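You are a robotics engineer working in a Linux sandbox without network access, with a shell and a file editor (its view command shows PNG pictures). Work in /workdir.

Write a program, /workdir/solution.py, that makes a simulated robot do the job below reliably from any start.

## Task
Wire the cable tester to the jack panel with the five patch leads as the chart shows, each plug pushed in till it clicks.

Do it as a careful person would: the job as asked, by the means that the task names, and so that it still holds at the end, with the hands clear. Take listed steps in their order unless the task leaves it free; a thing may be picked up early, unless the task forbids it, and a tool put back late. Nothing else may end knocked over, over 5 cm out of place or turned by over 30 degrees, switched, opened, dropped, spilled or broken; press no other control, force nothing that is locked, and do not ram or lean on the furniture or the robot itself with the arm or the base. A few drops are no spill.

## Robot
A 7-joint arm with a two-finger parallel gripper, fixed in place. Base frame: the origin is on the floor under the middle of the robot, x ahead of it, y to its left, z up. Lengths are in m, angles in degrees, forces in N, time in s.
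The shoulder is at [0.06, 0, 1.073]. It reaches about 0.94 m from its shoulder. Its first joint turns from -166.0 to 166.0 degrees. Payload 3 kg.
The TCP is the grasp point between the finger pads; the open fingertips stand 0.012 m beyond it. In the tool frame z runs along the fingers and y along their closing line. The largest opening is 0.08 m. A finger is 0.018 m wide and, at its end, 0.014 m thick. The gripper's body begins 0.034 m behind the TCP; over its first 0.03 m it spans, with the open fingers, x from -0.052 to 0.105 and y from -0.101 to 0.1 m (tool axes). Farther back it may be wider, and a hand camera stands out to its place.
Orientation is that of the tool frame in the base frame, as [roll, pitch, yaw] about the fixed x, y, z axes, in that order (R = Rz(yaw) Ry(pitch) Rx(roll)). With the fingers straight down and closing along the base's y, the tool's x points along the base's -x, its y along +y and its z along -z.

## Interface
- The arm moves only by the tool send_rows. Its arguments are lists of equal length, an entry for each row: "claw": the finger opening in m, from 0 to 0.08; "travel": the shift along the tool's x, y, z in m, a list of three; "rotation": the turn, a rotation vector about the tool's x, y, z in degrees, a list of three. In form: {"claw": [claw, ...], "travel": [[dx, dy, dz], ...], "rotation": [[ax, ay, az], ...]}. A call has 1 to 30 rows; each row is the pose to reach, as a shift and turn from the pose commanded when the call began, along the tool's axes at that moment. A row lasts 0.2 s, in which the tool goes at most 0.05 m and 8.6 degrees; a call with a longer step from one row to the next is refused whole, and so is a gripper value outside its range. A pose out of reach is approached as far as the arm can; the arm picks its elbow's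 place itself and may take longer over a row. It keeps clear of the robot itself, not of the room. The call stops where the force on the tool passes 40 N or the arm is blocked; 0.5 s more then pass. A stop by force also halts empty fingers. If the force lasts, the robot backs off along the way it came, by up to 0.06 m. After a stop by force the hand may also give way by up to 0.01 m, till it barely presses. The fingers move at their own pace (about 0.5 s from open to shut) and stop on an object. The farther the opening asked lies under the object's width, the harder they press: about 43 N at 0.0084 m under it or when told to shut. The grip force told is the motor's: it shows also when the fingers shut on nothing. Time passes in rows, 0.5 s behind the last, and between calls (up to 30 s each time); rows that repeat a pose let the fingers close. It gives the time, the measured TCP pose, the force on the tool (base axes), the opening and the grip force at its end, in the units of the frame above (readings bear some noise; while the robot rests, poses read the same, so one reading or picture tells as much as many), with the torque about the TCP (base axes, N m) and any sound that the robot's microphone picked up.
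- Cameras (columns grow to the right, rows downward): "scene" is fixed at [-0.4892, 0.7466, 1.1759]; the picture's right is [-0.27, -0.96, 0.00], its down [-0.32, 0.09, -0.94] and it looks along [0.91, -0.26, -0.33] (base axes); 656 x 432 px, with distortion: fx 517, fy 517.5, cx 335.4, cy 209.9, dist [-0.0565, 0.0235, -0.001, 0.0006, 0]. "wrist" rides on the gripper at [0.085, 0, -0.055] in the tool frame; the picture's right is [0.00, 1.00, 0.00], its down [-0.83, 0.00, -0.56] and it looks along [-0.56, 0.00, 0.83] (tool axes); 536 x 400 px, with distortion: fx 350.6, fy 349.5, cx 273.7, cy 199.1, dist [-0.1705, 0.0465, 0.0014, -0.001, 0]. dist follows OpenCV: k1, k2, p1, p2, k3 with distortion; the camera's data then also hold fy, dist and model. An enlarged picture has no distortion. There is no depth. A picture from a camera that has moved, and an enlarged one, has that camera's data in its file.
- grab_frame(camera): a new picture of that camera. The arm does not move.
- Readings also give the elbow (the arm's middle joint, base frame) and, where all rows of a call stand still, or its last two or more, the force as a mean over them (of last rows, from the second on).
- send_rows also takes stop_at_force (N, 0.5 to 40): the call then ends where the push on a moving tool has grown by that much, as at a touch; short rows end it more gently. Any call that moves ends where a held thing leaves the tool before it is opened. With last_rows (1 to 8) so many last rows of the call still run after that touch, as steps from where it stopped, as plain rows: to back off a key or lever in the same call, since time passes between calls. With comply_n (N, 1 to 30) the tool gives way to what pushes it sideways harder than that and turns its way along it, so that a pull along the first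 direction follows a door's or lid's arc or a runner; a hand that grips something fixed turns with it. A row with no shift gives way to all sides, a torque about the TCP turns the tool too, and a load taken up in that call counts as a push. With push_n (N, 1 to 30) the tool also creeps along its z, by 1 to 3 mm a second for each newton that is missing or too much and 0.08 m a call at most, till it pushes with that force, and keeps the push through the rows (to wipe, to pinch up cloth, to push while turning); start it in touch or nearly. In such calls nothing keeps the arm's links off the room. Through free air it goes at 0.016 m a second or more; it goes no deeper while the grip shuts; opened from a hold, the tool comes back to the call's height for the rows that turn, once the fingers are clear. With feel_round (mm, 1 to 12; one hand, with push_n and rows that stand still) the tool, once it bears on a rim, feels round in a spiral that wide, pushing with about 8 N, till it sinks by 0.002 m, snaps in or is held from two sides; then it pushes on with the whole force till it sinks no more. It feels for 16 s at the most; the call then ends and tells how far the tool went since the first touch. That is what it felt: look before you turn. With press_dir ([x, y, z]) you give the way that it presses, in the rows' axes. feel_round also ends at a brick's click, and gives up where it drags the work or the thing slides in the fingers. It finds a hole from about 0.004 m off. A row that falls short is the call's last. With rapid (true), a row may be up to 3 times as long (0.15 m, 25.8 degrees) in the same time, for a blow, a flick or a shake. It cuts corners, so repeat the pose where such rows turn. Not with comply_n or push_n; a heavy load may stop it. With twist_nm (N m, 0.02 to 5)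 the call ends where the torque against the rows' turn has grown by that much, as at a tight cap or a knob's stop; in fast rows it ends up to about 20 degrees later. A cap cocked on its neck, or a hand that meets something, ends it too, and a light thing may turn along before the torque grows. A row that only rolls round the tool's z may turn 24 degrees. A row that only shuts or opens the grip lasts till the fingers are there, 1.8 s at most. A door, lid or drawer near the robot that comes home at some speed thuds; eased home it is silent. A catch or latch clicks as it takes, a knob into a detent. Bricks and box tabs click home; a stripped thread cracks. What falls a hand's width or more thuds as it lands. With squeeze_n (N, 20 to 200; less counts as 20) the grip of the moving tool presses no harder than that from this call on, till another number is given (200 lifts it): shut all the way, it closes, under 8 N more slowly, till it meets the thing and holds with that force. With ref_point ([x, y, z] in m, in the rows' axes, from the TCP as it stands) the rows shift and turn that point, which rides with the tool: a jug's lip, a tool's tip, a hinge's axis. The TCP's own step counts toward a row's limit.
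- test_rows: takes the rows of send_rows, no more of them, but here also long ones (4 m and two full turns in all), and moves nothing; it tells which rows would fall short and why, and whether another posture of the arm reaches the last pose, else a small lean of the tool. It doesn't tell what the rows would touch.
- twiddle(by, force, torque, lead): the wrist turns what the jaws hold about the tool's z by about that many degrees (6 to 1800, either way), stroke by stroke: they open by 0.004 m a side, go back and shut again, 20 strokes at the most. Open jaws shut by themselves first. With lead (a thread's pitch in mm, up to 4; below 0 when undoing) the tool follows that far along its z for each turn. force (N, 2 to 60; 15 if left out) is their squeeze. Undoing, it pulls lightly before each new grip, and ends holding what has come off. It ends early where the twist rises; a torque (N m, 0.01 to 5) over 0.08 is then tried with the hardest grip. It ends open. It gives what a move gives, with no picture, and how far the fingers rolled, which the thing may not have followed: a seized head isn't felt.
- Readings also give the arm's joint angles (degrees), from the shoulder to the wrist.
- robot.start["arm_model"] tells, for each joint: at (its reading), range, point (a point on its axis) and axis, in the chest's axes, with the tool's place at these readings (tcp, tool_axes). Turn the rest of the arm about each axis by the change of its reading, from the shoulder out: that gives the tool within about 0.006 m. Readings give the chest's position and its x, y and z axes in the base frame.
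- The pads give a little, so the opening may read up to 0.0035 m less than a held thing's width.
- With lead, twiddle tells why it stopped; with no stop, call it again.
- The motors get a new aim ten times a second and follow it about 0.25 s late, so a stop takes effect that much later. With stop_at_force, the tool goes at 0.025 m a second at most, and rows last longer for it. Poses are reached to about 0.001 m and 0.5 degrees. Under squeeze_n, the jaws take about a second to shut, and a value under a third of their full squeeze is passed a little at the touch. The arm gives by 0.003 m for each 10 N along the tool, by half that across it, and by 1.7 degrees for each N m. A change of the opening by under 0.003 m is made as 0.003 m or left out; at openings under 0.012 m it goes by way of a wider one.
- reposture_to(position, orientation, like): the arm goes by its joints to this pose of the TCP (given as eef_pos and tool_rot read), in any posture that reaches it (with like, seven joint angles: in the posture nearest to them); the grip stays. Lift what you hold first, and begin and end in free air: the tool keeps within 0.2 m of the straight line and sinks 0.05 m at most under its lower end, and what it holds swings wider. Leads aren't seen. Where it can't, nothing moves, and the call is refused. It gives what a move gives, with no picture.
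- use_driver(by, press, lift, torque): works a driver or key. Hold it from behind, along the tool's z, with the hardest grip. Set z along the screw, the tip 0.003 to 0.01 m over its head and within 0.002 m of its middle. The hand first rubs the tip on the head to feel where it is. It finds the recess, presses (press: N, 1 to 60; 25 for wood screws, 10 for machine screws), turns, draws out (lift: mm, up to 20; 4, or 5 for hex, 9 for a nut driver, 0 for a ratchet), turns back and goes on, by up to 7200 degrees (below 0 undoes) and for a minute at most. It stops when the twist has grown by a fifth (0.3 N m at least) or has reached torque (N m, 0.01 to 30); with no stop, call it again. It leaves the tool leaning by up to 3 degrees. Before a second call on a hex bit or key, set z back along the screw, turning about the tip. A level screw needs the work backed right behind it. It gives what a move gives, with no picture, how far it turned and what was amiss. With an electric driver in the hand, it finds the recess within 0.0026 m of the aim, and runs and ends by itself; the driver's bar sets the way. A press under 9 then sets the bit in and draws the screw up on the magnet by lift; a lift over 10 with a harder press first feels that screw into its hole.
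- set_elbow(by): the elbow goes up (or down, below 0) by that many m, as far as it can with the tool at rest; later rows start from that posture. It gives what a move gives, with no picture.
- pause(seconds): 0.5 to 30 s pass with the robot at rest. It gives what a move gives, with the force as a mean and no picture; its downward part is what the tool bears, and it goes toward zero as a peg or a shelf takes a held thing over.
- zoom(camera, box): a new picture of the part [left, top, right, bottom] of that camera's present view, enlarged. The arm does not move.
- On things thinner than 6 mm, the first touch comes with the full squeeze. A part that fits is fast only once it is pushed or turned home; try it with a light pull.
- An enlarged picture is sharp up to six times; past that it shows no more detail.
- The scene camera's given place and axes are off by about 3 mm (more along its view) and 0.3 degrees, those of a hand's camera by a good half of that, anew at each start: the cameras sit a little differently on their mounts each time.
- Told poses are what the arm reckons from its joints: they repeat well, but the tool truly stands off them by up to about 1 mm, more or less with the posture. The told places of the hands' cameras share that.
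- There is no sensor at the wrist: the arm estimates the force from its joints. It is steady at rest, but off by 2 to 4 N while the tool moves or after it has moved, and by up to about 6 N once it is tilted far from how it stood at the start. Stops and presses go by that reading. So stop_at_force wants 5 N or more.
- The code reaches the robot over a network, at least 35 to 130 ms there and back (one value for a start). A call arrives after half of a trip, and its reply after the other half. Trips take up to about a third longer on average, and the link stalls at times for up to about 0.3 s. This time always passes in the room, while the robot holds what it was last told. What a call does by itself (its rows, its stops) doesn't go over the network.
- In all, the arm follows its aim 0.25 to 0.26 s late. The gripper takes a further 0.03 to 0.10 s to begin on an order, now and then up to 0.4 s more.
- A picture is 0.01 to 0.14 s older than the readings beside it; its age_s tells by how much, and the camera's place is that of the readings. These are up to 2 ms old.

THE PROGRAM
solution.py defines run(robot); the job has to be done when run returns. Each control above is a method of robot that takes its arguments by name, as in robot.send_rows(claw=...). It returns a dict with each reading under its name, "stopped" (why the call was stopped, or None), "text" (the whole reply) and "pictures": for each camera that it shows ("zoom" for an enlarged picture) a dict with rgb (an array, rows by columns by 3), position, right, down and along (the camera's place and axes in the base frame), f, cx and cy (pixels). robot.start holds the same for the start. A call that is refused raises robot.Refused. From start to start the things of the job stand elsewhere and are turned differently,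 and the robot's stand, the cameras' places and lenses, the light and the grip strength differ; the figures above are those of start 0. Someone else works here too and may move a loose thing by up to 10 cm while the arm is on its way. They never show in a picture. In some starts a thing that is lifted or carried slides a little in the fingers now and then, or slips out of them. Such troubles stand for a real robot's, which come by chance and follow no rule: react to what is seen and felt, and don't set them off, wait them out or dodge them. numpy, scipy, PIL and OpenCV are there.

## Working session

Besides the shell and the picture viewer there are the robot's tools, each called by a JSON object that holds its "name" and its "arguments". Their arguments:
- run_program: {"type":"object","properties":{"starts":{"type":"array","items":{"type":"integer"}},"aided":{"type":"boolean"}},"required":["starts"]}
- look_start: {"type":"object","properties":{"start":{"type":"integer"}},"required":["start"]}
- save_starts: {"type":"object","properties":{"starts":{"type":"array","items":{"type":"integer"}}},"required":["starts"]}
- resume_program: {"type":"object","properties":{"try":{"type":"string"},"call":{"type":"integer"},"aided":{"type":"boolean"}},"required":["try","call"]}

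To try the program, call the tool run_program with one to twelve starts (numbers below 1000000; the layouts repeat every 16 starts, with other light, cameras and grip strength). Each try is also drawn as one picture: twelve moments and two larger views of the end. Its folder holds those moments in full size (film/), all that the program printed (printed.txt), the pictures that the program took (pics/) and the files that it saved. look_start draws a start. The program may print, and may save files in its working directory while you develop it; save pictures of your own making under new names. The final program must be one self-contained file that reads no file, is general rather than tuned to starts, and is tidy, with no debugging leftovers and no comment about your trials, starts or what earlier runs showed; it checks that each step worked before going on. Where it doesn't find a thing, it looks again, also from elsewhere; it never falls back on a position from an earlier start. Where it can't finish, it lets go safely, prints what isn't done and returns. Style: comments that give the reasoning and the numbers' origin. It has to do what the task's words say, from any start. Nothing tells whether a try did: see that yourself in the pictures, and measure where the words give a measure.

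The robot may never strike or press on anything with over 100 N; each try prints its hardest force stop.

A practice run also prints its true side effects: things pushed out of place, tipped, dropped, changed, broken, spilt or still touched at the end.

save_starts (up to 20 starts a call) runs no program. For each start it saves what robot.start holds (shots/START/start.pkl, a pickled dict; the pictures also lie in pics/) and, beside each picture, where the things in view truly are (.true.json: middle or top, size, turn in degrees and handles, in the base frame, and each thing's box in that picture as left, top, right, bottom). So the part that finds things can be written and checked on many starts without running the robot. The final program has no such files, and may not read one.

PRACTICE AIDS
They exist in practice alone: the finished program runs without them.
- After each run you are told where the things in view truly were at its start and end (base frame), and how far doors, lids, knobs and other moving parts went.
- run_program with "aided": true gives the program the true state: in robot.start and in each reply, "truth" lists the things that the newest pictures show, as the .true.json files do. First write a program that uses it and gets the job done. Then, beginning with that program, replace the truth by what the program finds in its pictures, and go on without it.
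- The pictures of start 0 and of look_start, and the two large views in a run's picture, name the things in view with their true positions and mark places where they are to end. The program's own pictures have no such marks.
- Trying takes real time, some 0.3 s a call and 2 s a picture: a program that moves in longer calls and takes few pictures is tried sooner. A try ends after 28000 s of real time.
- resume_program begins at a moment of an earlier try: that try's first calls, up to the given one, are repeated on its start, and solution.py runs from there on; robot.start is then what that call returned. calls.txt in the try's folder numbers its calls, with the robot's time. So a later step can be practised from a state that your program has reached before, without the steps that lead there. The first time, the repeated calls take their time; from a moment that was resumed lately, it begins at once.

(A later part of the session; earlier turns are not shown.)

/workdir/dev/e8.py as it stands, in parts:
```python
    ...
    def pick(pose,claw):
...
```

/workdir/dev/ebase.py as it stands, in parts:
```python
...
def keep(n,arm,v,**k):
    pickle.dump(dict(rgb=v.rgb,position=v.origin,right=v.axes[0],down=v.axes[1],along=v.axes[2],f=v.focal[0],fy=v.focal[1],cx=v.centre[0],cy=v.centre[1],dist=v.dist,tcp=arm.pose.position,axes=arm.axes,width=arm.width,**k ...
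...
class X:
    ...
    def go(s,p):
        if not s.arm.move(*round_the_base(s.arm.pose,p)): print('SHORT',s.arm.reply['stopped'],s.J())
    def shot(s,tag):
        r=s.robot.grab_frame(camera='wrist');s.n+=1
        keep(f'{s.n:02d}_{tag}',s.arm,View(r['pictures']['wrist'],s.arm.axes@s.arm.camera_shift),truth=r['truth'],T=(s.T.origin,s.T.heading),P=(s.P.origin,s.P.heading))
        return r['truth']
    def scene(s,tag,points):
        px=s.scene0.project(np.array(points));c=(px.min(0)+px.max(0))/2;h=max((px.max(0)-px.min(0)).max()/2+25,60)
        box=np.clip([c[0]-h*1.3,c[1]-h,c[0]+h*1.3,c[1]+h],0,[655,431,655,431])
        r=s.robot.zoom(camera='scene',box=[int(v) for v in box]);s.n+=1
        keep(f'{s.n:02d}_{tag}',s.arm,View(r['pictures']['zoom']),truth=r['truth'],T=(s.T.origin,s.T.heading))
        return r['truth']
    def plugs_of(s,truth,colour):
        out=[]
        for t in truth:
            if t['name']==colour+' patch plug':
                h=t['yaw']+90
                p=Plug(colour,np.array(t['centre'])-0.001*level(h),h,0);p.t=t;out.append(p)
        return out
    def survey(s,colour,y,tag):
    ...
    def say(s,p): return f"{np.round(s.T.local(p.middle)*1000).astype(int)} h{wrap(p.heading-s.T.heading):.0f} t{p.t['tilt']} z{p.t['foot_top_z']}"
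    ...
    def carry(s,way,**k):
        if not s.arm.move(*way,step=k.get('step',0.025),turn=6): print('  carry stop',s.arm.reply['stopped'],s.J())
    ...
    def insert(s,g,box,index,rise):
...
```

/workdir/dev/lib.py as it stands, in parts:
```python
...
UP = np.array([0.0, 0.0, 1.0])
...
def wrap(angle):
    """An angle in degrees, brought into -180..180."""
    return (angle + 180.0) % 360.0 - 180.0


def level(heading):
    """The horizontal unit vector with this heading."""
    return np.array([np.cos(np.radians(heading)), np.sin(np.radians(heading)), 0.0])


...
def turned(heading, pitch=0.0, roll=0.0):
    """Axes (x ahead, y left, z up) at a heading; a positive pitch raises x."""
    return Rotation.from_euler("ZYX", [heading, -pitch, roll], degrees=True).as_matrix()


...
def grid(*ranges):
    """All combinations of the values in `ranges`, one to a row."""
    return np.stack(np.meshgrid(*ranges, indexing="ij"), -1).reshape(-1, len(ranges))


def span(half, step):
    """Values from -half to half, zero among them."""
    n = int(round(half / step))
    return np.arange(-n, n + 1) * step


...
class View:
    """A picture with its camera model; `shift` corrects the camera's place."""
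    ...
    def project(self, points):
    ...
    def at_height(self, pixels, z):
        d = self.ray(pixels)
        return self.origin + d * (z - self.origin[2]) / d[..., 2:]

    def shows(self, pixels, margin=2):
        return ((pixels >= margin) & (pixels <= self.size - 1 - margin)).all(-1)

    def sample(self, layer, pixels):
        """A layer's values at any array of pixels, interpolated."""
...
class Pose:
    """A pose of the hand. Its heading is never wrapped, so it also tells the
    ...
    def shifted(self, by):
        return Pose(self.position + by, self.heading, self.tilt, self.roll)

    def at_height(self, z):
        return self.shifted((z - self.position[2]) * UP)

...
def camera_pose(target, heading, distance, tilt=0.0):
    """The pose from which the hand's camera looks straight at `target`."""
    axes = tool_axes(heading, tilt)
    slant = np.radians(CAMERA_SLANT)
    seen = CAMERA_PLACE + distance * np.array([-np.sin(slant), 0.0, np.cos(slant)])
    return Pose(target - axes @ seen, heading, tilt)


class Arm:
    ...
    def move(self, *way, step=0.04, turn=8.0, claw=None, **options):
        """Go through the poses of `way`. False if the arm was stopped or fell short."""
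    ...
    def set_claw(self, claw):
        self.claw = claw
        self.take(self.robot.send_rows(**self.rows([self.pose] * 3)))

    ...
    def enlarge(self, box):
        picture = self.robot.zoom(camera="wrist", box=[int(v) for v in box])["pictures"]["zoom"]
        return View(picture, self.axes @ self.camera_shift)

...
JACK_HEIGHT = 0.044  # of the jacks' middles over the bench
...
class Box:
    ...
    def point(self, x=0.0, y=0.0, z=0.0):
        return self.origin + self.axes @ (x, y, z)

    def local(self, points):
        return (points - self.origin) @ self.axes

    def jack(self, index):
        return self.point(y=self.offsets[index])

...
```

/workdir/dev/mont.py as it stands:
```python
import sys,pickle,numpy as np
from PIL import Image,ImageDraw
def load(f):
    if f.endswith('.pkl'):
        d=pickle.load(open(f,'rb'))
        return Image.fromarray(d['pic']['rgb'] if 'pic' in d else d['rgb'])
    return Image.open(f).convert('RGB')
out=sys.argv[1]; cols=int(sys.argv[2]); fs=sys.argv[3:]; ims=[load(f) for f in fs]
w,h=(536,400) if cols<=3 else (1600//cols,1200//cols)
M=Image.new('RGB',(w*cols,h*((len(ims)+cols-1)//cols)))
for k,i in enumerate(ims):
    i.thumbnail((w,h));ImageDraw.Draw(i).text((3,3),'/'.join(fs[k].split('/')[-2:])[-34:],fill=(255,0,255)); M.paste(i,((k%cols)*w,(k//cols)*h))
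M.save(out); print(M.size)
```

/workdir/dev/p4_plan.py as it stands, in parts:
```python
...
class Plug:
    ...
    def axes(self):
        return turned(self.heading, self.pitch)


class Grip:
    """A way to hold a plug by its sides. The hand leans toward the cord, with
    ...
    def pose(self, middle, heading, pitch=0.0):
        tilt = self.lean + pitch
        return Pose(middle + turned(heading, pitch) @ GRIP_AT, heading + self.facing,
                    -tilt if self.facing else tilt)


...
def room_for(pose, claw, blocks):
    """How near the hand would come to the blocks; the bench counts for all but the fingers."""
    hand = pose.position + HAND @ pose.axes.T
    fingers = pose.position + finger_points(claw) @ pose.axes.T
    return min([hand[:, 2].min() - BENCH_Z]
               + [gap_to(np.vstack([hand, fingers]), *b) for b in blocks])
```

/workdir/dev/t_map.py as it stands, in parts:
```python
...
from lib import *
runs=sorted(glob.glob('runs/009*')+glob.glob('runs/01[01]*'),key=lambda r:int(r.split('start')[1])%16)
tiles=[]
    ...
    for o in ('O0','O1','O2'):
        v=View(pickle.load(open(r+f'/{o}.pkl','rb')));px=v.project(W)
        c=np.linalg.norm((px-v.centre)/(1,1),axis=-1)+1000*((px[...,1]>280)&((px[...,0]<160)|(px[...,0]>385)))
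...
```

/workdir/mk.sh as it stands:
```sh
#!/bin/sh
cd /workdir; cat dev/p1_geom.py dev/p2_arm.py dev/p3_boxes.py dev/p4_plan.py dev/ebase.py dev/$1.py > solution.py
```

{"name": "run_program", "arguments": {"starts": [3], "aided": true}}

```text
start 3: the program ran to its end; ended at 437 s after 234 calls; force stops 1, the hardest at 43 N; side effects: none; picture: runs/014_start3/film.png
truly, at the start (base frame, m): red patch lead middle [0.245, 0.556, 0.743]; red patch plug middle [0.186, 0.438, 0.746], turned 144.0 degrees; red patch plug middle [0.141, 0.47, 0.746], turned 139.0 degrees; yellow patch lead middle [0.343, 0.578, 0.744]; yellow patch plug middle [0.344, 0.442, 0.746], turned 172.0 degrees; yellow patch plug middle [0.294, 0.459, 0.746], turned 171.0 degrees; white patch lead middle [0.416, 0.141, 0.743]; white patch plug middle [0.547, 0.111, 0.746], turned -115.0 degrees; white patch plug middle [0.523, 0.061, 0.746], turned -115.0 degrees; blue patch lead middle [0.774, 0.028, 0.743]; blue patch plug middle [0.67, -0.052, 0.746], turned 119.0 degrees; blue patch plug middle [0.643, -0.003, 0.746], turned 119.0 degrees; grey patch lead middle [0.824, -0.06, 0.743]; grey patch plug middle [0.722, -0.147, 0.746], turned 118.0 degrees; grey patch plug middle [0.696, -0.097, 0.746], turned 118.0 degrees; wiring chart middle [0.733, 0.387, 0.873], turned -59.0 degrees
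truly, at the end (base frame, m): red patch lead middle [0.475, 0.137, 0.777]; red patch plug middle [0.653, 0.079, 0.785], turned -45.0 degrees; red patch plug middle [0.417, 0.315, 0.785], turned -45.0 degrees; yellow patch lead middle [0.406, 0.171, 0.762]; yellow patch plug middle [0.392, 0.34, 0.785], turned -44.0 degrees; yellow patch plug middle [0.576, 0.155, 0.785], turned -47.0 degrees; white patch lead middle [0.41, 0.15, 0.756]; white patch plug middle [0.442, 0.289, 0.785], turned -45.0 degrees; white patch plug middle [0.551, 0.181, 0.785], turned -46.0 degrees; blue patch lead middle [0.5, 0.088, 0.763]; blue patch plug middle [0.468, 0.264, 0.785], turned -43.0 degrees; blue patch plug middle [0.678, 0.053, 0.785], turned -46.0 degrees; grey patch lead middle [0.463, 0.095, 0.76]; grey patch plug middle [0.493, 0.239, 0.785], turned -45.0 degrees; grey patch plug middle [0.602, 0.13, 0.785], turned -46.0 degrees
ow ['[ 25 179 -38] h-142 t90 z[0.74, 0.753]', '[  2 226 -38] h-143 t90 z[0.74, 0.753]']
  grip 180 0 twist 18
  hang ['[-96 170  62] h110 t6 z[0.819, 0.872]', '[-76  83 453] h-55 t65 z[1.22, 1.254]'] want 0.15 [61, -27, -10, 119, -5, 88, -117]
  in hand [ 0.5  0.  -0.9] 90 w 0.0137
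  ins True [-21.1   0.4  13. ] [-14, 30, 24, 141, -12, -8, -205]
  reposture from [-105, 42, 146, 154, -23, 70, 20]
 then ['[-103  105  -38] h63 t90 z[0.74, 0.753]']
  grip 0 0 twist 57
  in hand [0.1 0.2 0.5] 91 w 0.0137
  ins True [-20.1   0.3  12.5] [112, 38, -52, 140, 113, 20, -83]
  reposture from [93, 22, -101, 124, 22, 67, -17]
blue ['[ -87 -403  -38] h165 t90 z[0.74, 0.753]', '[ -72 -349  -38] h165 t90 z[0.74, 0.753]']
  grip 0 -60 twist 154
  hang ['[ -70 -294  448] h68 t66 z[1.215, 1.248]', '[ -84 -382   54] h-98 t7 z[0.811, 0.864]'] want -0.376 [-7, -1, 9, 94, 0, 87, -98]
  in hand [16.1  2.8  1.5] 91 w 0.0137
  ins True [-34.1  -0.7  12.2] [36, 23, 2, 134, 135, 3, -141]
 then ['[ -78 -338  -38] h-59 t90 z[0.74, 0.753]']
  grip 0 15 twist 0
  in hand [1.5 1.9 1.1] 90 w 0.0137
  ins True [-19.3  -0.8  13. ] [-43, 46, 40, 120, -42, 12, -20]
  reposture from [-69, 7, 65, 118, -7, 65, 5]
grey ['[-116 -507  -38] h158 t90 z[0.74, 0.753]', '[-102 -454  -38] h155 t90 z[0.74, 0.753]']
  grip 180 0 twist 34
  carry stop None [-46, 75, 129, 70, -87, 131, -208]
  hang ['[ -80 -402  454] h14 t65 z[1.221, 1.254]', '[-157 -434   58] h-154 t4 z[0.816, 0.868]'] want -0.452 [-46, 75, 129, 70, -87, 131, -208]
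  carry stop None [-46, 76, 130, 70, -88, 132, -209]
  in hand [ 1.7 -2.9  0.5] 90 w 0.0137
  ins True [-19.9  -0.1  12.2] [-62, 80, 71, 141, -115, 52, -139]
  reposture from [-97, 52, 115, 137, -44, 80, 37]
 then ['[-139 -347  -38] h-68 t90 z[0.74, 0.753]']
  grip 0 0 twist -19
  in hand [1.6 1.4 0.1] 90 w 0.0137
  ins True [-20.3  -0.6  12.3] [-31, 37, 32, 132, -53, 0, 2]
  reposture from [-74, 40, 145, 152, -22, 69, 20]
red ['[-90 286 -38] h-170 t90 z[0.74, 0.753]', '[-100  340  -38] h-175 t90 z[0.74, 0.753]']
  grip 0 0 twist 149
  hang ['[-117  360   57] h115 t3 z[0.815, 0.867]', '[-77 289 455] h-53 t65 z[1.222, 1.255]'] want 0.356 [72, -16, 1, 110, 0, 86, 84]
  in hand [-1.6  0.1  0.5] 90 w 0.0137
  ins True [-18.7  -0.1  12.4] [67, 29, -35, 148, -49, -25, 44]
  reposture from [24, -44, 40, 152, 26, 71, -23]
 then ['[-112  322  -38] h66 t90 z[0.74, 0.753]']
  grip 0 0 twist 31
  in hand [1.8 0.6 0.1] 90 w 0.0137
  ins True [-19.4  -0.2  12. ] [50, 42, -43, 120, 89, 37, -104]
```

```bash
cd /workdir && r=$(ls -d runs/* | tail -1); python dev/mont.py pics/a.png 4 $(ls $r/[0-9]*.pkl | grep -v -e hang -e pre)
```

```text
(1600, 900)
```

View /workdir/pics/a.png

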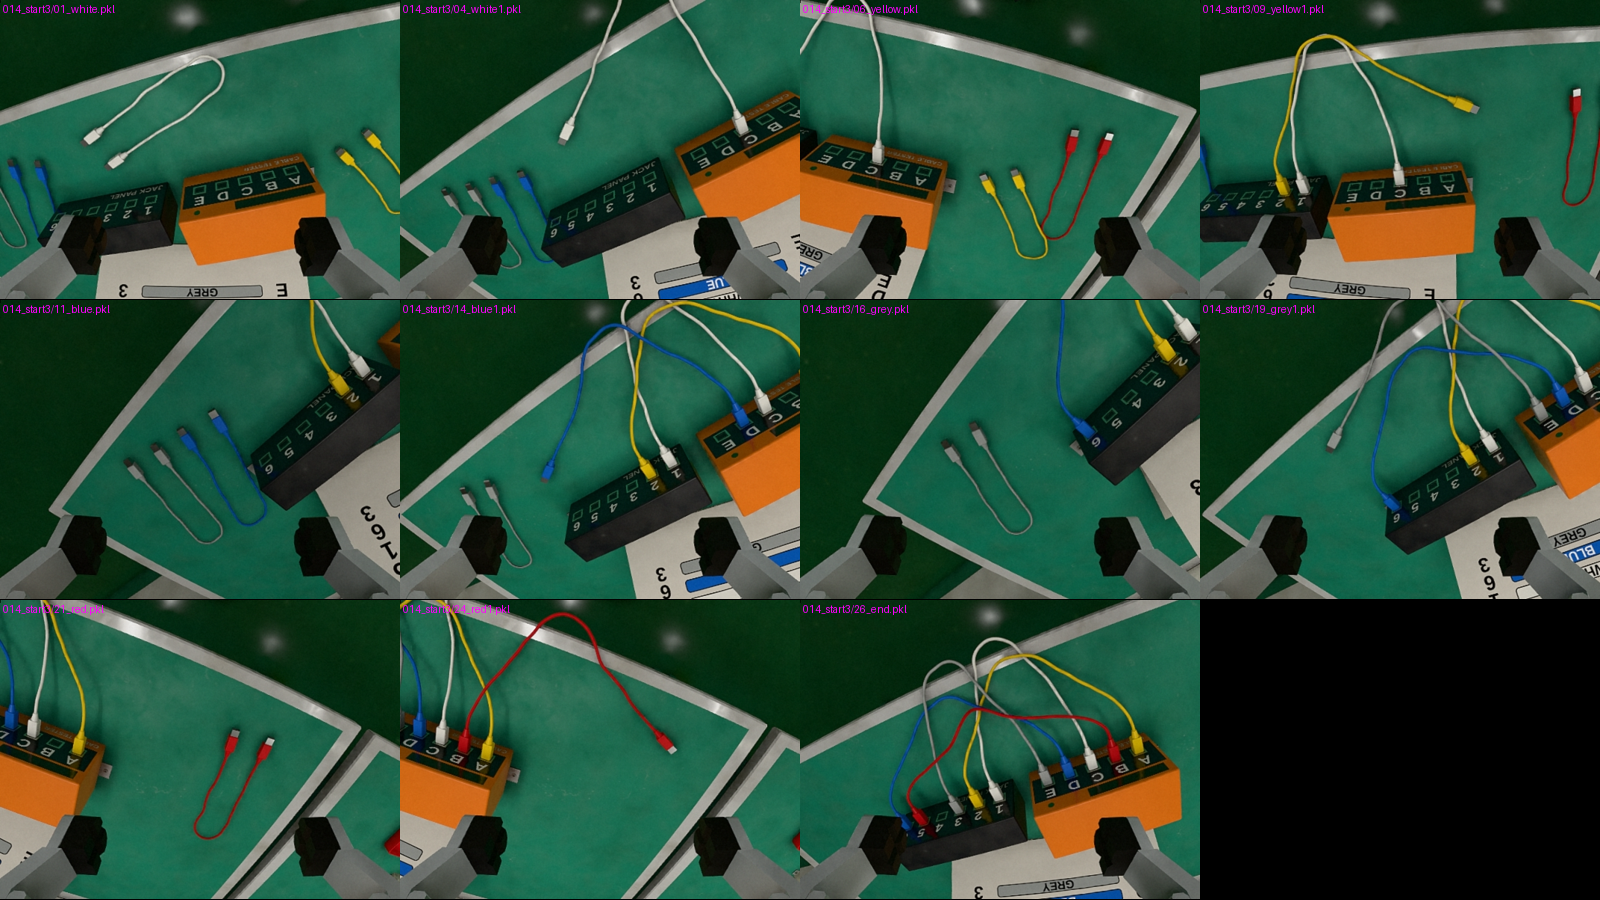

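```bash
cd /workdir
head -12 runs/014_start3/printed.txt; grep -n -i -e stop -e force runs/014_start3/calls.txt | head; sed -n 1,3p runs/014_start3/calls.txt; awk '{printf "%s:%s:%s ",$1,$2,substr($4,1,4)}' runs/014_start3/calls.txt | cut -c1-2500
```

```text
white ['[ -62 -199  -38] h-69 t90 z[0.74, 0.753]', '[-114 -218  -38] h-69 t90 z[0.74, 0.753]']
  grip 0 30 twist -8
  hang ['[ -74 -169  453] h56 t65 z[1.22, 1.254]', '[-113 -244   55] h-113 t3 z[0.813, 0.865]'] want -0.24 [2, -16, 11, 109, 3, 86, -87]
  in hand [2.3 0.1 0.5] 90 w 0.0137
  ins True [-21.3  -0.2  12.9] [42, 25, 3, 131, 135, -2, -136]
SHORT None [-18, 12, 54, 125, 163, -33, -169]
  reposture from [-18, 12, 54, 125, 163, -33, -169]
 then ['[-116 -230  -38] h-57 t90 z[0.74, 0.753]']
  grip 0 0 twist -20
  in hand [ 0.7  0.1 -0.9] 90 w 0.0137
  ins True [-20.5  -0.9  12.2] [-43, 44, 48, 132, -96, 12, 40]
  reposture from [-75, 47, 138, 153, -29, 73, 26]
1 0.1 s grab_frame
2 2.3 s send_rows
3 2.4 s grab_frame
1:0.1:grab 2:2.3:send 3:2.4:grab 4:3.9:send 5:5.1:send 6:5.2:grab 7:6.5:send 8:8.5:send 9:9.8:send 10:9.9:grab 11:11.2:send 12:13.5:send 13:13.6:grab 14:13.7:test 15:16.1:send 16:18.2:send 17:19.8:send 18:21.4:send 19:22.2:send 20:23.6:send 21:28.9:send 22:32.7:send 23:35.3:paus 24:35.4:zoom 25:41.3:send 26:42.4:send 27:42.5:grab 28:43.4:send 29:44.2:send 30:45.0:send 31:45.8:send 32:49.9:send 33:51.3:send 34:52.9:send 35:54.1:send 36:59.8:repo 37:59.9:grab 38:60.0:test 39:62.2:send 40:63.8:send 41:65.4:send 42:67.0:send 43:67.8:send 44:69.3:send 45:73.3:send 46:74.5:send 47:74.6:grab 48:75.4:send 49:76.2:send 50:77.0:send 51:77.8:send 52:83.1:send 53:84.5:send 54:85.9:send 55:88.8:send 56:94.9:repo 57:95.0:grab 58:95.1:test 59:95.2:test 60:97.2:send 61:98.6:send 62:100.3:send 63:101.8:send 64:102.6:send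 65:104.0:send 66:109.0:send 67:112.7:send 68:115.3:paus 69:115.4:zoom 70:122.0:send 71:123.1:send 72:123.2:grab 73:124.0:send 74:124.8:send 75:134.6:send 76:135.8:send 77:137.2:send 78:142.0:send 79:143.6:send 80:149.9:repo 81:150.3:grab 82:150.4:test 83:153.6:send 84:155.1:send 85:156.7:send 86:158.5:send 87:159.3:send 88:160.7:send 89:164.9:send 90:166.1:send 91:166.2:grab 92:167.1:send 93:168.1:send 94:168.9:send 95:173.5:send 96:175.2:send 97:176.7:send 98:179.7:send 99:183.5:repo 100:183.7:grab 101:183.8:test 102:188.8:send 103:189.6:send 104:191.0:send 105:192.6:send 106:194.3:send 107:195.1:send 108:197.1:send 109:202.1:send 110:204.5:send 111:207.1:paus 112:207.2:zoom 113:213.6:send 114:214.7:send 115:214.8:grab 116:215.6:send 117:216.5:send 118:217.6:send 119:218.4:send 120:224.1:send 121:225.5:send 122:227.0:send 123:229.8:send 124:229.8:grab 125:230.0:test 126:231.8:send 127:233.2:send 128:234.8:send 129:236.6:send 130:237.4:send 131:238.8:send 132:242.2:send 133:243.4:send 134:243.6:grab 135:244.4:send 136:245.2:send 137:246.0:send 138:246.8:send 139:251.1:send 140:252.5:send 141:253.9:send 142:256.5:send 143:259.2:repo 144:259.3:grab 145:259.5:test 146:261.4:send 147:262.9:send 148:264.5:send 149:266.3:send 150:267.1:send 151:268.5:send 152:273.5:send 153:279.1:send 154:283.1:send 155:285.7:paus 156:285.8:zoom 157:287.4:send 158:293.4:send 159:293.5:grab 160:294.3:send 161:295.1:send 162:295.9:send 163:296.7:send 164:301.4:send 165:302.6:send 166:304.2:send 167:308.9:send 168:311.6:send 169:316.2:repo 170:316.4:grab 171:316.5:test 172:318.7:send 173:321.0:send 174:323.3:send 175:325.1:send 176:325.9:send 177:327.3:send 178:332.0:send 179:333.2
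```

```bash
cd /workdir
cat > dev/e9.py <<'EOF'
def run(robot):
    x=X(robot);T=x.T;arm=x.arm
    ps=x.survey('red',0.25,'red')
    h=ps[0].heading
    ps.sort(key=lambda p:-(p.middle@level(h+90)))   # left plug first
    p=ps[0];g=Grip(0,25)
    hh=180+wrap(p.heading-T.heading-180)
    def at(xx,y,z,h,pitch=0): return g.pose(T.point(xx,y,z-JACK_HEIGHT),T.heading+h,pitch)
    rise=x.pick(g.pose(p.middle,T.heading+hh))
    x.carry([at(-0.09,0.3,0.1,hh),at(-0.09,0.3,0.2,hh,-25),at(-0.05,0.3,0.5,hh,-25),at(-0.06,0.36,0.5,0,-25)])
    robot.pause(seconds=2)
    # S hangs on the robot's side; drag backward is impossible there, so turn: nose toward +y, move toward -y
    x.carry([at(-0.06,0.42,0.5,90,-25)]);robot.pause(seconds=2)
    x.carry([at(-0.06,0.40,0.41,90,-25),at(-0.06,0.25,0.36,90,-25),at(-0.08,0.1,0.25,90,-25),at(-0.1,0.03,0.1,90,-10)])
    t=x.scene('mid',[arm.pose.position,T.point(-0.1,0.35,-0.04)]);print([x.say(q) for q in x.plugs_of(t,'red')])
    x.carry([at(-0.1,0.03,0.1,0,0)])
    x.insert(g,T,1,rise)
    qs=x.survey('red',0.2,'after');print([x.say(q) for q in qs])
    q=max(qs,key=lambda q:np.linalg.norm(q.middle-T.jack(1)))
    x.go(camera_pose(q.middle,T.heading+30,0.16,-25));x.shot('close')
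EOF
./mk.sh e9
```

```text
(no output)
```

{"name": "run_program", "arguments": {"starts": [3], "aided": true}}

```text
start 3: the program ran to its end; ended at 79 s after 40 calls; force stops 1, the hardest at 40 N; side effects: none; picture: runs/015_start3/film.png
truly, at the start (base frame, m): red patch lead middle [0.245, 0.556, 0.743]; red patch plug middle [0.186, 0.438, 0.746], turned 144.0 degrees; red patch plug middle [0.141, 0.47, 0.746], turned 139.0 degrees; yellow patch lead middle [0.343, 0.578, 0.744]; yellow patch plug middle [0.344, 0.442, 0.746], turned 172.0 degrees; yellow patch plug middle [0.294, 0.459, 0.746], turned 171.0 degrees; white patch lead middle [0.416, 0.141, 0.743]; white patch plug middle [0.547, 0.111, 0.746], turned -115.0 degrees; white patch plug middle [0.523, 0.061, 0.746], turned -115.0 degrees; blue patch lead middle [0.774, 0.028, 0.743]; blue patch plug middle [0.67, -0.052, 0.746], turned 119.0 degrees; blue patch plug middle [0.643, -0.003, 0.746], turned 119.0 degrees; grey patch lead middle [0.824, -0.06, 0.743]; grey patch plug middle [0.722, -0.147, 0.746], turned 118.0 degrees; grey patch plug middle [0.696, -0.097, 0.746], turned 118.0 degrees; wiring chart middle [0.733, 0.387, 0.873], turned -59.0 degrees
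truly, at the end (base frame, m): red patch lead middle [0.379, 0.215, 0.751]; red patch plug middle [0.417, 0.315, 0.785], turned -45.0 degrees; red patch plug middle [0.306, 0.327, 0.746], turned 38.0 degrees; yellow patch lead middle [0.343, 0.578, 0.743]; yellow patch plug middle [0.344, 0.442, 0.746], turned 172.0 degrees; yellow patch plug middle [0.293, 0.458, 0.746], turned 172.0 degrees; white patch lead middle [0.414, 0.135, 0.743]; white patch plug middle [0.547, 0.11, 0.746], turned -108.0 degrees; white patch plug middle [0.523, 0.061, 0.746], turned -114.0 degrees; blue patch lead middle [0.774, 0.028, 0.743]; blue patch plug middle [0.67, -0.052, 0.746], turned 119.0 degrees; blue patch plug middle [0.643, -0.003, 0.746], turned 119.0 degrees; grey patch lead middle [0.824, -0.06, 0.743]; grey patch plug middle [0.722, -0.147, 0.746], turned 118.0 degrees; grey patch plug middle [0.696, -0.097, 0.746], turned 118.0 degrees; wiring chart middle [0.733, 0.387, 0.873], turned -59.0 degrees
['[-98  29  54] h91 t80 z[0.827, 0.849]', '[-26 239 -38] h-92 t90 z[0.74, 0.753]']
  ins True [-19.7   0.1  12.5] [58, 25, -7, 132, 132, 0, -124]
SHORT None [-7, 10, 60, 128, 163, -33, -166]
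  reposture from [-7, 10, 60, 128, 163, -33, -166]
['[-13  36   1] h1 t89 z[0.778, 0.793]', '[-83 122 -38] h84 t90 z[0.74, 0.753]']
SHORT stopped in row 7: the force on the tool passed its limit at 40 N (the readings are from after the stop); the commanded pose is now the measured one [57, 18, 0, 133, -9, 53, -10]
```

```bash
cd /workdir && r=$(ls -d runs/* | tail -1); python dev/mont.py pics/a.png 3 $(ls $r/[0-9]*.pkl | tail -3)
```

```text
(1608, 400)
```

View /workdir/pics/a.png

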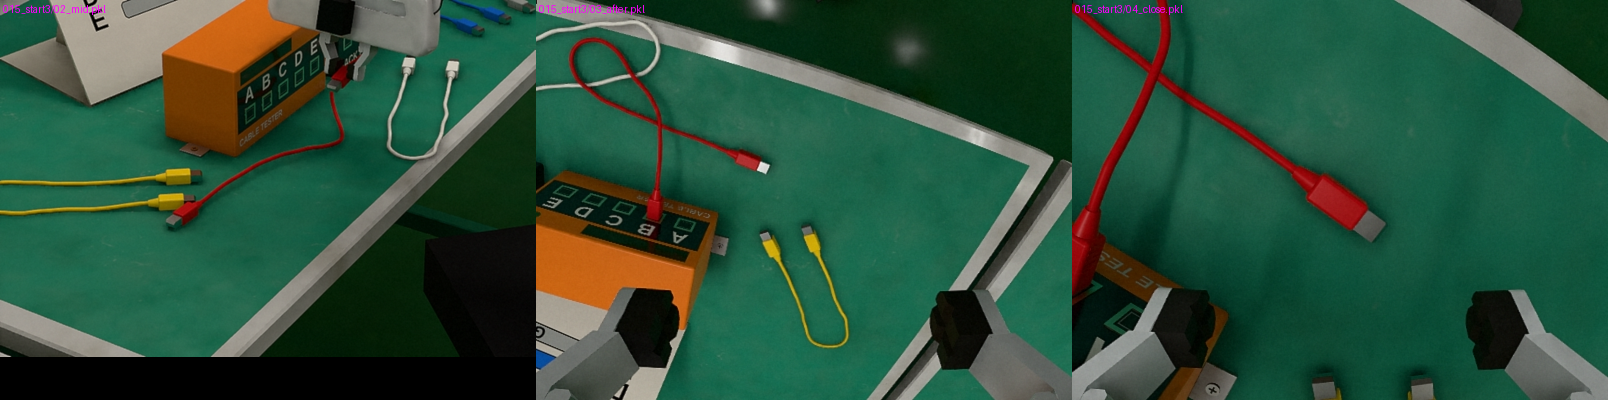

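```bash
cd /workdir && python - <<'EOF'
s=open('dev/e9.py').read()
s=s[:s.index("    x.carry([at(-0.06,0.42,0.5,90,-25)])")]+'''    x.carry([at(-0.11,0.42,0.5,90,-25)]);robot.pause(seconds=2)
    x.carry([at(-0.11,0.40,0.41,90,-25),at(-0.11,0.25,0.36,90,-25),at(-0.13,0.1,0.25,90,-25),at(-0.14,0.03,0.1,90,-10),at(-0.14,0.03,0.012,90,0)])
    arm.set_claw(0.03);arm.move(arm.pose.at_height(0.92))
    qs=x.survey('red',0.2,'after');print([x.say(q) for q in qs])
    q=max(qs,key=lambda q:T.local(q.middle)[1])
    x.go(camera_pose(q.middle,T.heading+30,0.25,-25));x.shot('close')
    keep('09_zoom',arm,arm.enlarge([268-60,200-45,268+60,200+45]))
    hh=wrap(q.heading-T.heading)
    if hh<0: hh+=180;q.middle+=-0.002*level(T.heading+hh)
    rise=x.pick(g.pose(q.middle,T.heading+hh));l=T.local(q.middle)
    x.carry([at(l[0],l[1],0.1,hh),at(-0.06,0.072,0.1,0)])
    x.insert(g,T,0,rise)
    print([x.say(q) for q in x.survey('red',0.1,'end')])
'''
open('dev/e9.py','w').write(s)
EOF
./mk.sh e9
```

```text
(no output)
```

{"name": "run_program", "arguments": {"starts": [3], "aided": true}}

```text
start 3: the program ran to its end; ended at 98 s after 54 calls; force stops 0; side effects: none; picture: runs/016_start3/film.png
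truly, at the start (base frame, m): red patch lead middle [0.245, 0.556, 0.743]; red patch plug middle [0.186, 0.438, 0.746], turned 144.0 degrees; red patch plug middle [0.141, 0.47, 0.746], turned 139.0 degrees; yellow patch lead middle [0.343, 0.578, 0.744]; yellow patch plug middle [0.344, 0.442, 0.746], turned 172.0 degrees; yellow patch plug middle [0.294, 0.459, 0.746], turned 171.0 degrees; white patch lead middle [0.416, 0.141, 0.743]; white patch plug middle [0.547, 0.111, 0.746], turned -115.0 degrees; white patch plug middle [0.523, 0.061, 0.746], turned -115.0 degrees; blue patch lead middle [0.774, 0.028, 0.743]; blue patch plug middle [0.67, -0.052, 0.746], turned 119.0 degrees; blue patch plug middle [0.643, -0.003, 0.746], turned 119.0 degrees; grey patch lead middle [0.824, -0.06, 0.743]; grey patch plug middle [0.722, -0.147, 0.746], turned 118.0 degrees; grey patch plug middle [0.696, -0.097, 0.746], turned 118.0 degrees; wiring chart middle [0.733, 0.387, 0.873], turned -59.0 degrees
truly, at the end (base frame, m): red patch lead middle [0.385, 0.233, 0.759]; red patch plug middle [0.333, 0.168, 0.751], turned 30.0 degrees; red patch plug middle [0.391, 0.34, 0.785], turned 135.0 degrees; yellow patch lead middle [0.343, 0.578, 0.743]; yellow patch plug middle [0.344, 0.442, 0.746], turned 172.0 degrees; yellow patch plug middle [0.294, 0.458, 0.746], turned 172.0 degrees; white patch lead middle [0.414, 0.136, 0.743]; white patch plug middle [0.547, 0.111, 0.746], turned -114.0 degrees; white patch plug middle [0.523, 0.061, 0.746], turned -115.0 degrees; blue patch lead middle [0.774, 0.028, 0.743]; blue patch plug middle [0.67, -0.052, 0.746], turned 119.0 degrees; blue patch plug middle [0.643, -0.003, 0.746], turned 119.0 degrees; grey patch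 lead middle [0.824, -0.06, 0.743]; grey patch plug middle [0.722, -0.147, 0.746], turned 118.0 degrees; grey patch plug middle [0.696, -0.097, 0.746], turned 118.0 degrees
['[-173    0  -29] h180 t66 z[0.738, 0.773]', '[-66 226 -37] h-110 t93 z[0.739, 0.755]']
  ins True [-19.7  -0.   12. ] [63, 26, -7, 131, 131, -2, -119]
SHORT None [0, 9, 52, 128, 163, -32, -162]
  reposture from [0, 9, 52, 128, 163, -32, -162]
['[-175  -11  -33] h76 t79 z[0.738, 0.765]', '[-12  72   1] h-179 t90 z[0.778, 0.792]']
```

```bash
cd /workdir && r=$(ls -d runs/* | tail -1); python dev/mont.py pics/a.png 3 $r/02*.pkl $r/09*.pkl $r/04*.pkl
```

```text
(1608, 400)
```

View /workdir/pics/a.png

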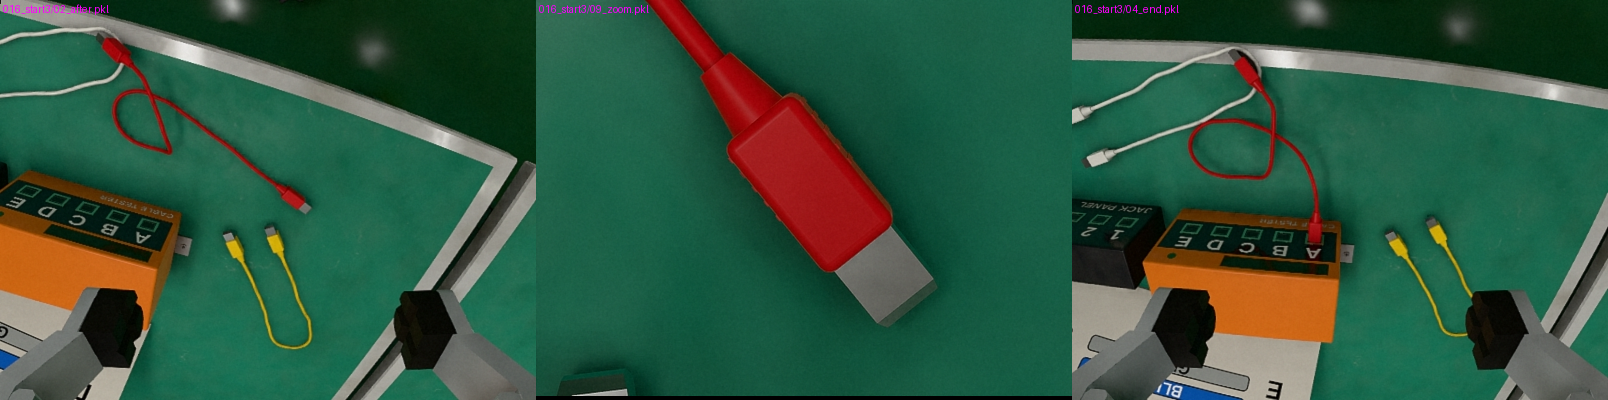

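```bash
cd /workdir
cat > dev/t_col.py <<'EOF'
import sys,pickle,glob;sys.path.insert(0,'dev')
from lib import *
np.set_printoptions(linewidth=200,suppress=True,precision=2)
runs=sorted(glob.glob('runs/009*')+glob.glob('runs/01[01]*'),key=lambda r:int(r.split('start')[1])%16)
S={}
for r in runs:
    line=[];per={}
    for o in ('O0','O1','O2'):
        d=pickle.load(open(r+f'/{o}.pkl','rb'));v=View(d)
        hsv=cv2.cvtColor(v.colour/255,cv2.COLOR_RGB2HSV)
        m=(hsv[...,0]>135)&(hsv[...,0]<185)&(hsv[...,1]>0.4)
        for t in d['truth']:
            if not t['name'].endswith('plug'): continue
            c=np.array(t['centre']);h=t['yaw']+90
            px=v.project(c+grid(span(0.008,0.002),span(0.003,0.0015),[0.005])@turned(h).T)
            if not v.shows(px,8).all() or px[:,1].max()>275: continue
            col=np.median(v.sample(v.colour,px),0)
            ring=v.project(c+grid(span(0.05,0.004),span(0.05,0.004),[-0.005]));ring=ring[v.shows(ring)]
            rc=v.sample(v.colour,ring);mm=v.sample(m.astype(np.float32),ring)>0.99
            mat=np.median(rc[mm],0)
            H=lambda c:cv2.cvtColor((c/255).astype(np.float32)[None,None],cv2.COLOR_RGB2HSV)[0,0]
            n=t['name'].split()[0]
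            f=np.r_[H(col),H(mat),col[1]/mat[1],col.mean()/mat.mean()]
            if n=='red': f[0]=wrap(f[0])
            S.setdefault(n,[]).append(f);per.setdefault(n,[]).append((col,mat))
    print(r[9:],*[f"{n} {np.mean([a for a,b in per[n]],0).astype(int)} g/m {np.array([a[1]/b[1] for a,b in per[n]])}" for n in ('white','grey') if n in per],'mat',np.mean([b for a,b in per['white']],0).astype(int))
for n,f in S.items(): print(n,len(f),'\n ',np.min(f,0),'\n ',np.max(f,0))
EOF
python dev/t_col.py
```

```text
start0 white [246 236 222] g/m [1.85 1.8 ] grey [168 164 156] g/m [1.37 1.38] mat [ 54 129  98]
start1 white [232 225 215] g/m [1.93 1.92 1.87 1.88] grey [151 149 144] g/m [1.4  1.41] mat [ 43 118  92]
start18 white [189 173 155] g/m [2.07 2.05] grey [126 117 105] g/m [1.37 1.41] mat [18 84 56]
start3 white [197 195 184] g/m [2.03 1.95] grey [119 121 115] g/m [1.42 1.4  1.41] mat [26 98 73]
start20 white [254 239 212] g/m [1.94 1.94] grey [167 138 123] g/m [1.4  1.41] mat [ 56 123  88]
start5 white [234 223 202] g/m [1.91 1.79] grey [156 152 138] g/m [1.36 1.37 1.42] mat [ 42 120  86]
start22 white [183 179 163] g/m [2.2  2.02] grey [116 117 106] g/m [1.37 1.37] mat [19 85 59]
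start7 white [187 178 160] g/m [1.96 1.96 2.02] grey [108 107  95] g/m [1.37 1.38] mat [23 90 62]
start8 white [225 219 215] g/m [2.01 1.92] grey [153 153 152] g/m [1.41] mat [ 42 111  90]
start25 white [254 241 222] g/m [1.97 2.02] grey [146 136 126] g/m [1.4 1.4] mat [ 43 121  86]
start10 white [249 240 226] g/m [2.12 1.86] grey [145 142 133] g/m [1.37 1.39] mat [ 46 121  90]
start27 white [251 230 214] g/m [1.92 1.87 1.93] grey [167 155 146] g/m [1.4  1.39] mat [ 46 121  91]
start12 white [254 254 253] g/m [1.68 1.58] grey [228 218 201] g/m [1.4 1.4] mat [ 65 156 114]
start13 white [185 183 166] g/m [2.04 2.04] grey [119 123 110] g/m [1.37] mat [29 90 63]
start30 white [252 253 250] g/m [2.24 1.84 2.27 1.82] grey [166 172 169] g/m [1.4  1.36] mat [ 42 125  98]
start31 white [246 221 201] g/m [2.11 1.93 2.38] grey [147 134 123] g/m [1.38 1.32] mat [ 35 104  76]
red 36 
  [ -3.02   0.63   0.58 146.34   0.49   0.31   0.08   0.98] 
  [  1.99   0.97   1.   161.59   0.77   0.62   0.63   1.34]
yellow 56 
  [ 37.52   0.64   0.7  144.34   0.49   0.3    1.45   1.64] 
  [ 50.17   0.99   1.   160.9    0.79   0.61   1.86   2.33]
white 39 
  [ 23.25   0.     0.69 148.5    0.54   0.31   1.58   2.18] 
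  [ 91.34   0.19   1.   161.81   0.8    0.63   2.38   3.42]
blue 56 
  [208.23   0.55   0.46 151.82   0.53   0.3    0.77   1.19] 
  [222.53   0.96   1.   163.07   0.84   0.66   0.98   1.55]
grey 32 
  [ 19.45   0.01   0.42 153.37   0.65   0.3    1.32   1.97] 
  [150.58   0.26   0.9  162.7    0.86   0.61   1.42   2.3 ]
```

```bash
cd /workdir && cat > dev/e10.py <<'EOF'
def run(robot):
    x=X(robot);T=x.T;arm=x.arm
    def drag(p,at,hh,tilt,by,turn,colour,y):
        arm.claw=0.0
        a=Pose(at+(0.0065+0.0125)*UP,hh,tilt)
        a.position-=a.axes@(0.009 if tilt else 0,0,0.0125)+0.0125*UP
        print(' room',round(room_for(a,0,x.blocks),3))
        if room_for(a,0,x.blocks)<0.003: return
        x.go(a.at_height(0.9));arm.move(a.shifted(0.012*UP))
        arm.move(a.shifted(-0.008*UP),step=0.002,stop_at_force=6)
        print(' pressed',np.round(arm.pose.position[2]-a.position[2],4),arm.force.round(1))
        b=arm.pose.shifted(by);b.heading+=turn
        arm.move(b,step=0.008,turn=4)
        print(' slid',arm.force.round(1),arm.reply['stopped'])
        arm.move(arm.pose.at_height(0.9))
        print([x.say(q) for q in x.survey(colour,y,'after')])
    ps=x.survey('white',-0.05,'white');print([x.say(q) for q in ps])
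    p=max(ps,key=lambda p:T.local(p.middle)[0])
    if T.local(p.middle)[0]>-0.08:
        drag(p,p.middle-0.002*level(T.heading),T.heading,25,T.axes@(-0.06,0,0),30,'white',-0.05)
    ps=x.survey('yellow',0.2,'yellow');print([x.say(q) for q in ps])
    p,q=sorted(ps,key=lambda p:T.local(p.middle)[1])
    away=level(p.heading+90);away*=np.sign(away@(p.middle-q.middle))
    drag(p,p.middle,p.heading-90+(0 if abs(wrap(p.heading-90-T.heading))<110 else 180)+360*round((T.heading-p.heading+90)/360),0,0.04*away+0.02*level(p.heading),0,'yellow',0.2)
EOF
./mk.sh e10
```

```text
(no output)
```

{"name": "run_program", "arguments": {"starts": [13,6], "aided": true}}

```text
start 13: the program ran to its end; ended at 39 s after 25 calls; force stops 0; side effects: none; picture: runs/017_start13/film.png
truly, at the start (base frame, m): red patch lead middle [0.224, 0.561, 0.743]; red patch plug middle [0.148, 0.453, 0.746], turned 136.0 degrees; red patch plug middle [0.115, 0.485, 0.746], turned 133.0 degrees; yellow patch lead middle [0.316, 0.565, 0.744]; yellow patch plug middle [0.274, 0.435, 0.746], turned 156.0 degrees; yellow patch plug middle [0.264, 0.456, 0.746], turned 169.0 degrees; white patch lead middle [0.327, 0.233, 0.743]; white patch plug middle [0.435, 0.154, 0.746], turned -138.0 degrees; white patch plug middle [0.394, 0.117, 0.746], turned -138.0 degrees; blue patch lead middle [0.634, 0.073, 0.744]; blue patch plug middle [0.582, 0.034, 0.746], turned 175.0 degrees; blue patch plug middle [0.526, 0.038, 0.746], turned 175.0 degrees; grey patch lead middle [0.88, 0.114, 0.743]; grey patch plug middle [0.889, -0.019, 0.746], turned 172.0 degrees; grey patch plug middle [0.834, -0.011, 0.746], turned 172.0 degrees
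truly, at the end (base frame, m): red patch lead middle [0.224, 0.561, 0.743]; red patch plug middle [0.148, 0.453, 0.746], turned 136.0 degrees; red patch plug middle [0.115, 0.485, 0.746], turned 133.0 degrees; yellow patch lead middle [0.316, 0.565, 0.744]; yellow patch plug middle [0.274, 0.435, 0.746], turned 156.0 degrees; yellow patch plug middle [0.264, 0.456, 0.746], turned 169.0 degrees; white patch lead middle [0.327, 0.233, 0.743]; white patch plug middle [0.435, 0.154, 0.746], turned -138.0 degrees; white patch plug middle [0.394, 0.117, 0.746], turned -138.0 degrees; blue patch lead middle [0.634, 0.073, 0.744]; blue patch plug middle [0.582, 0.034, 0.746], turned 175.0 degrees; blue patch plug middle [0.526, 0.038, 0.746], turned 175.0 degrees; grey patch lead middle [0.88, 0.114, 0.743]; grey patch plug middle [0.889, -0.019, 0.746], turned 172.0 degrees; grey patch plug middle [0.834, -0.011, 0.746], turned 172.0 degrees
['[-112 -139  -37] h-93 t90 z[0.74, 0.753]', '[-167 -136  -37] h-93 t90 z[0.74, 0.753]']
['[-26 172 -37] h-159 t90 z[0.74, 0.753]', '[-18 195 -37] h-146 t90 z[0.74, 0.753]']
 room 0.025
SHORT None [159, -85, -86, 134, -83, 90, -209]
 pressed 0.1224 [ 0.3 -0.1  0.4]
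 slid [0.7 0.6 0.5] None
  reposture from [128, -55, -52, 150, -39, 80, 35]
['[-26 172 -37] h-159 t90 z[0.74, 0.753]', '[-18 195 -37] h-146 t90 z[0.74, 0.753]']

start 6: the program ran to its end; ended at 15 s after 15 calls; force stops 0; side effects: none; picture: runs/017_start6/film.png
truly, at the start (base frame, m): red patch lead middle [0.187, 0.616, 0.743]; red patch plug middle [0.163, 0.484, 0.746], turned 158.0 degrees; red patch plug middle [0.111, 0.505, 0.746], turned 158.0 degrees; yellow patch lead middle [0.366, 0.491, 0.743]; yellow patch plug middle [0.275, 0.39, 0.746], turned 120.0 degrees; yellow patch plug middle [0.247, 0.439, 0.746], turned 120.0 degrees; white patch lead middle [0.397, 0.303, 0.743]; white patch plug middle [0.5, 0.216, 0.746], turned -145.0 degrees; white patch plug middle [0.454, 0.184, 0.746], turned -145.0 degrees; blue patch lead middle [0.745, 0.041, 0.744]; blue patch plug middle [0.622, -0.01, 0.746], turned 101.0 degrees; blue patch plug middle [0.612, 0.045, 0.746], turned 100.0 degrees; grey patch lead middle [0.837, 0.022, 0.744]; grey patch plug middle [0.842, -0.111, 0.746], turned 170.0 degrees; grey patch plug middle [0.787, -0.101, 0.747], turned 170.0 degrees
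truly, at the end (base frame, m): red patch lead middle [0.187, 0.616, 0.743]; red patch plug middle [0.163, 0.484, 0.746], turned 158.0 degrees; red patch plug middle [0.111, 0.505, 0.746], turned 158.0 degrees; yellow patch lead middle [0.366, 0.491, 0.743]; yellow patch plug middle [0.275, 0.39, 0.746], turned 120.0 degrees; yellow patch plug middle [0.247, 0.439, 0.746], turned 120.0 degrees; white patch lead middle [0.397, 0.303, 0.743]; white patch plug middle [0.5, 0.216, 0.746], turned -145.0 degrees; white patch plug middle [0.454, 0.184, 0.746], turned -145.0 degrees; blue patch lead middle [0.745, 0.041, 0.744]; blue patch plug middle [0.622, -0.01, 0.746], turned 101.0 degrees; blue patch plug middle [0.612, 0.045, 0.746], turned 100.0 degrees; grey patch lead middle [0.837, 0.022, 0.744]; grey patch plug middle [0.842, -0.111, 0.746], turned 170.0 degrees; grey patch plug middle [0.787, -0.101, 0.747], turned 170.0 degrees
['[ -23 -142  -38] h-100 t90 z[0.74, 0.753]', '[ -78 -132  -38] h-100 t90 z[0.74, 0.753]']
 room 0.0
['[-58 139 -38] h165 t90 z[0.74, 0.753]', '[-43 194 -38] h165 t90 z[0.74, 0.753]']
 room 0.0
```

```bash
cd /workdir && python dev/mont.py pics/a.png 4 runs/017_*/[0-9]*.pkl
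```

```text
(1600, 600)
```

View /workdir/pics/a.png

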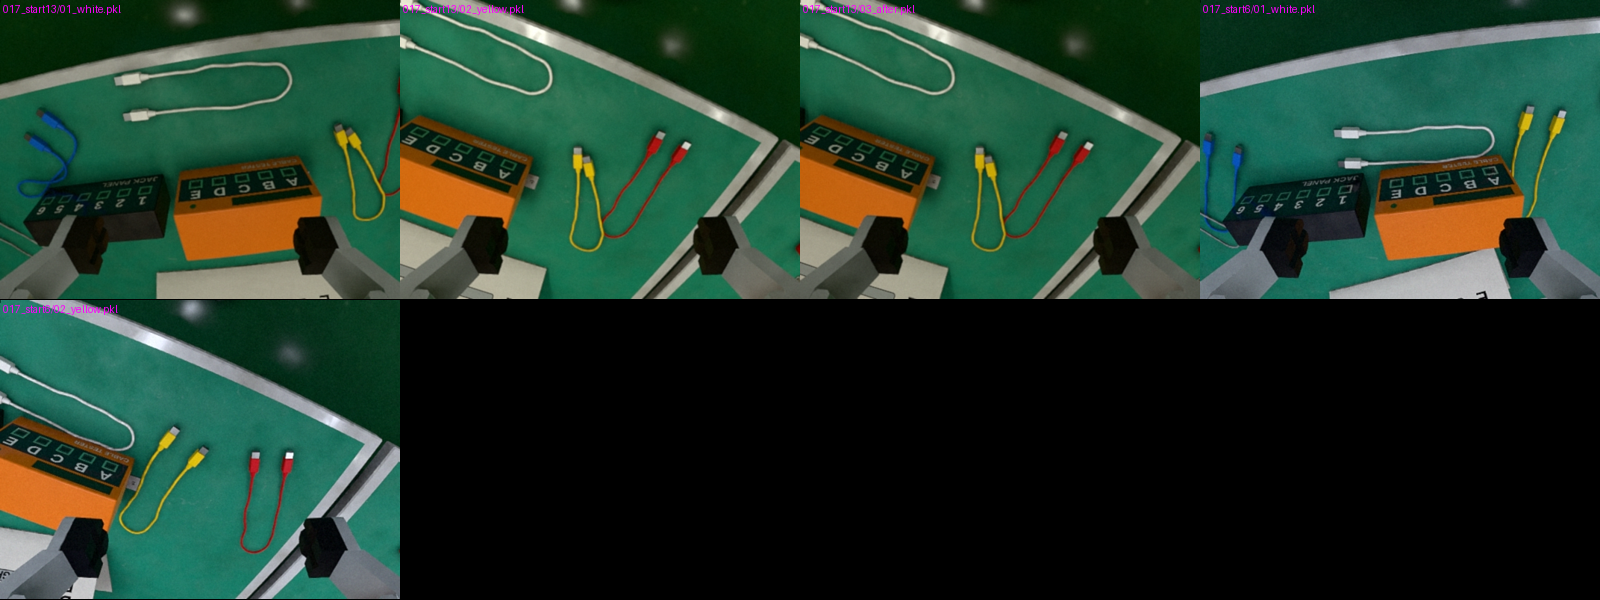

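```bash
cd /workdir && python - <<'EOF'
s=open('dev/e10.py').read()
s=s.replace("p.middle-0.002*level(T.heading),T.heading,25","p.middle-0.003*level(T.heading),T.heading,38")
s=s[:s.index("    drag(p,p.middle,p.heading-90")]+"    drag(p,p.middle,T.heading,0,0.04*away+0.03*level(p.heading),0,'yellow',0.2)\n"
open('dev/e10.py','w').write(s)
EOF
./mk.sh e10
```

```text
(no output)
```

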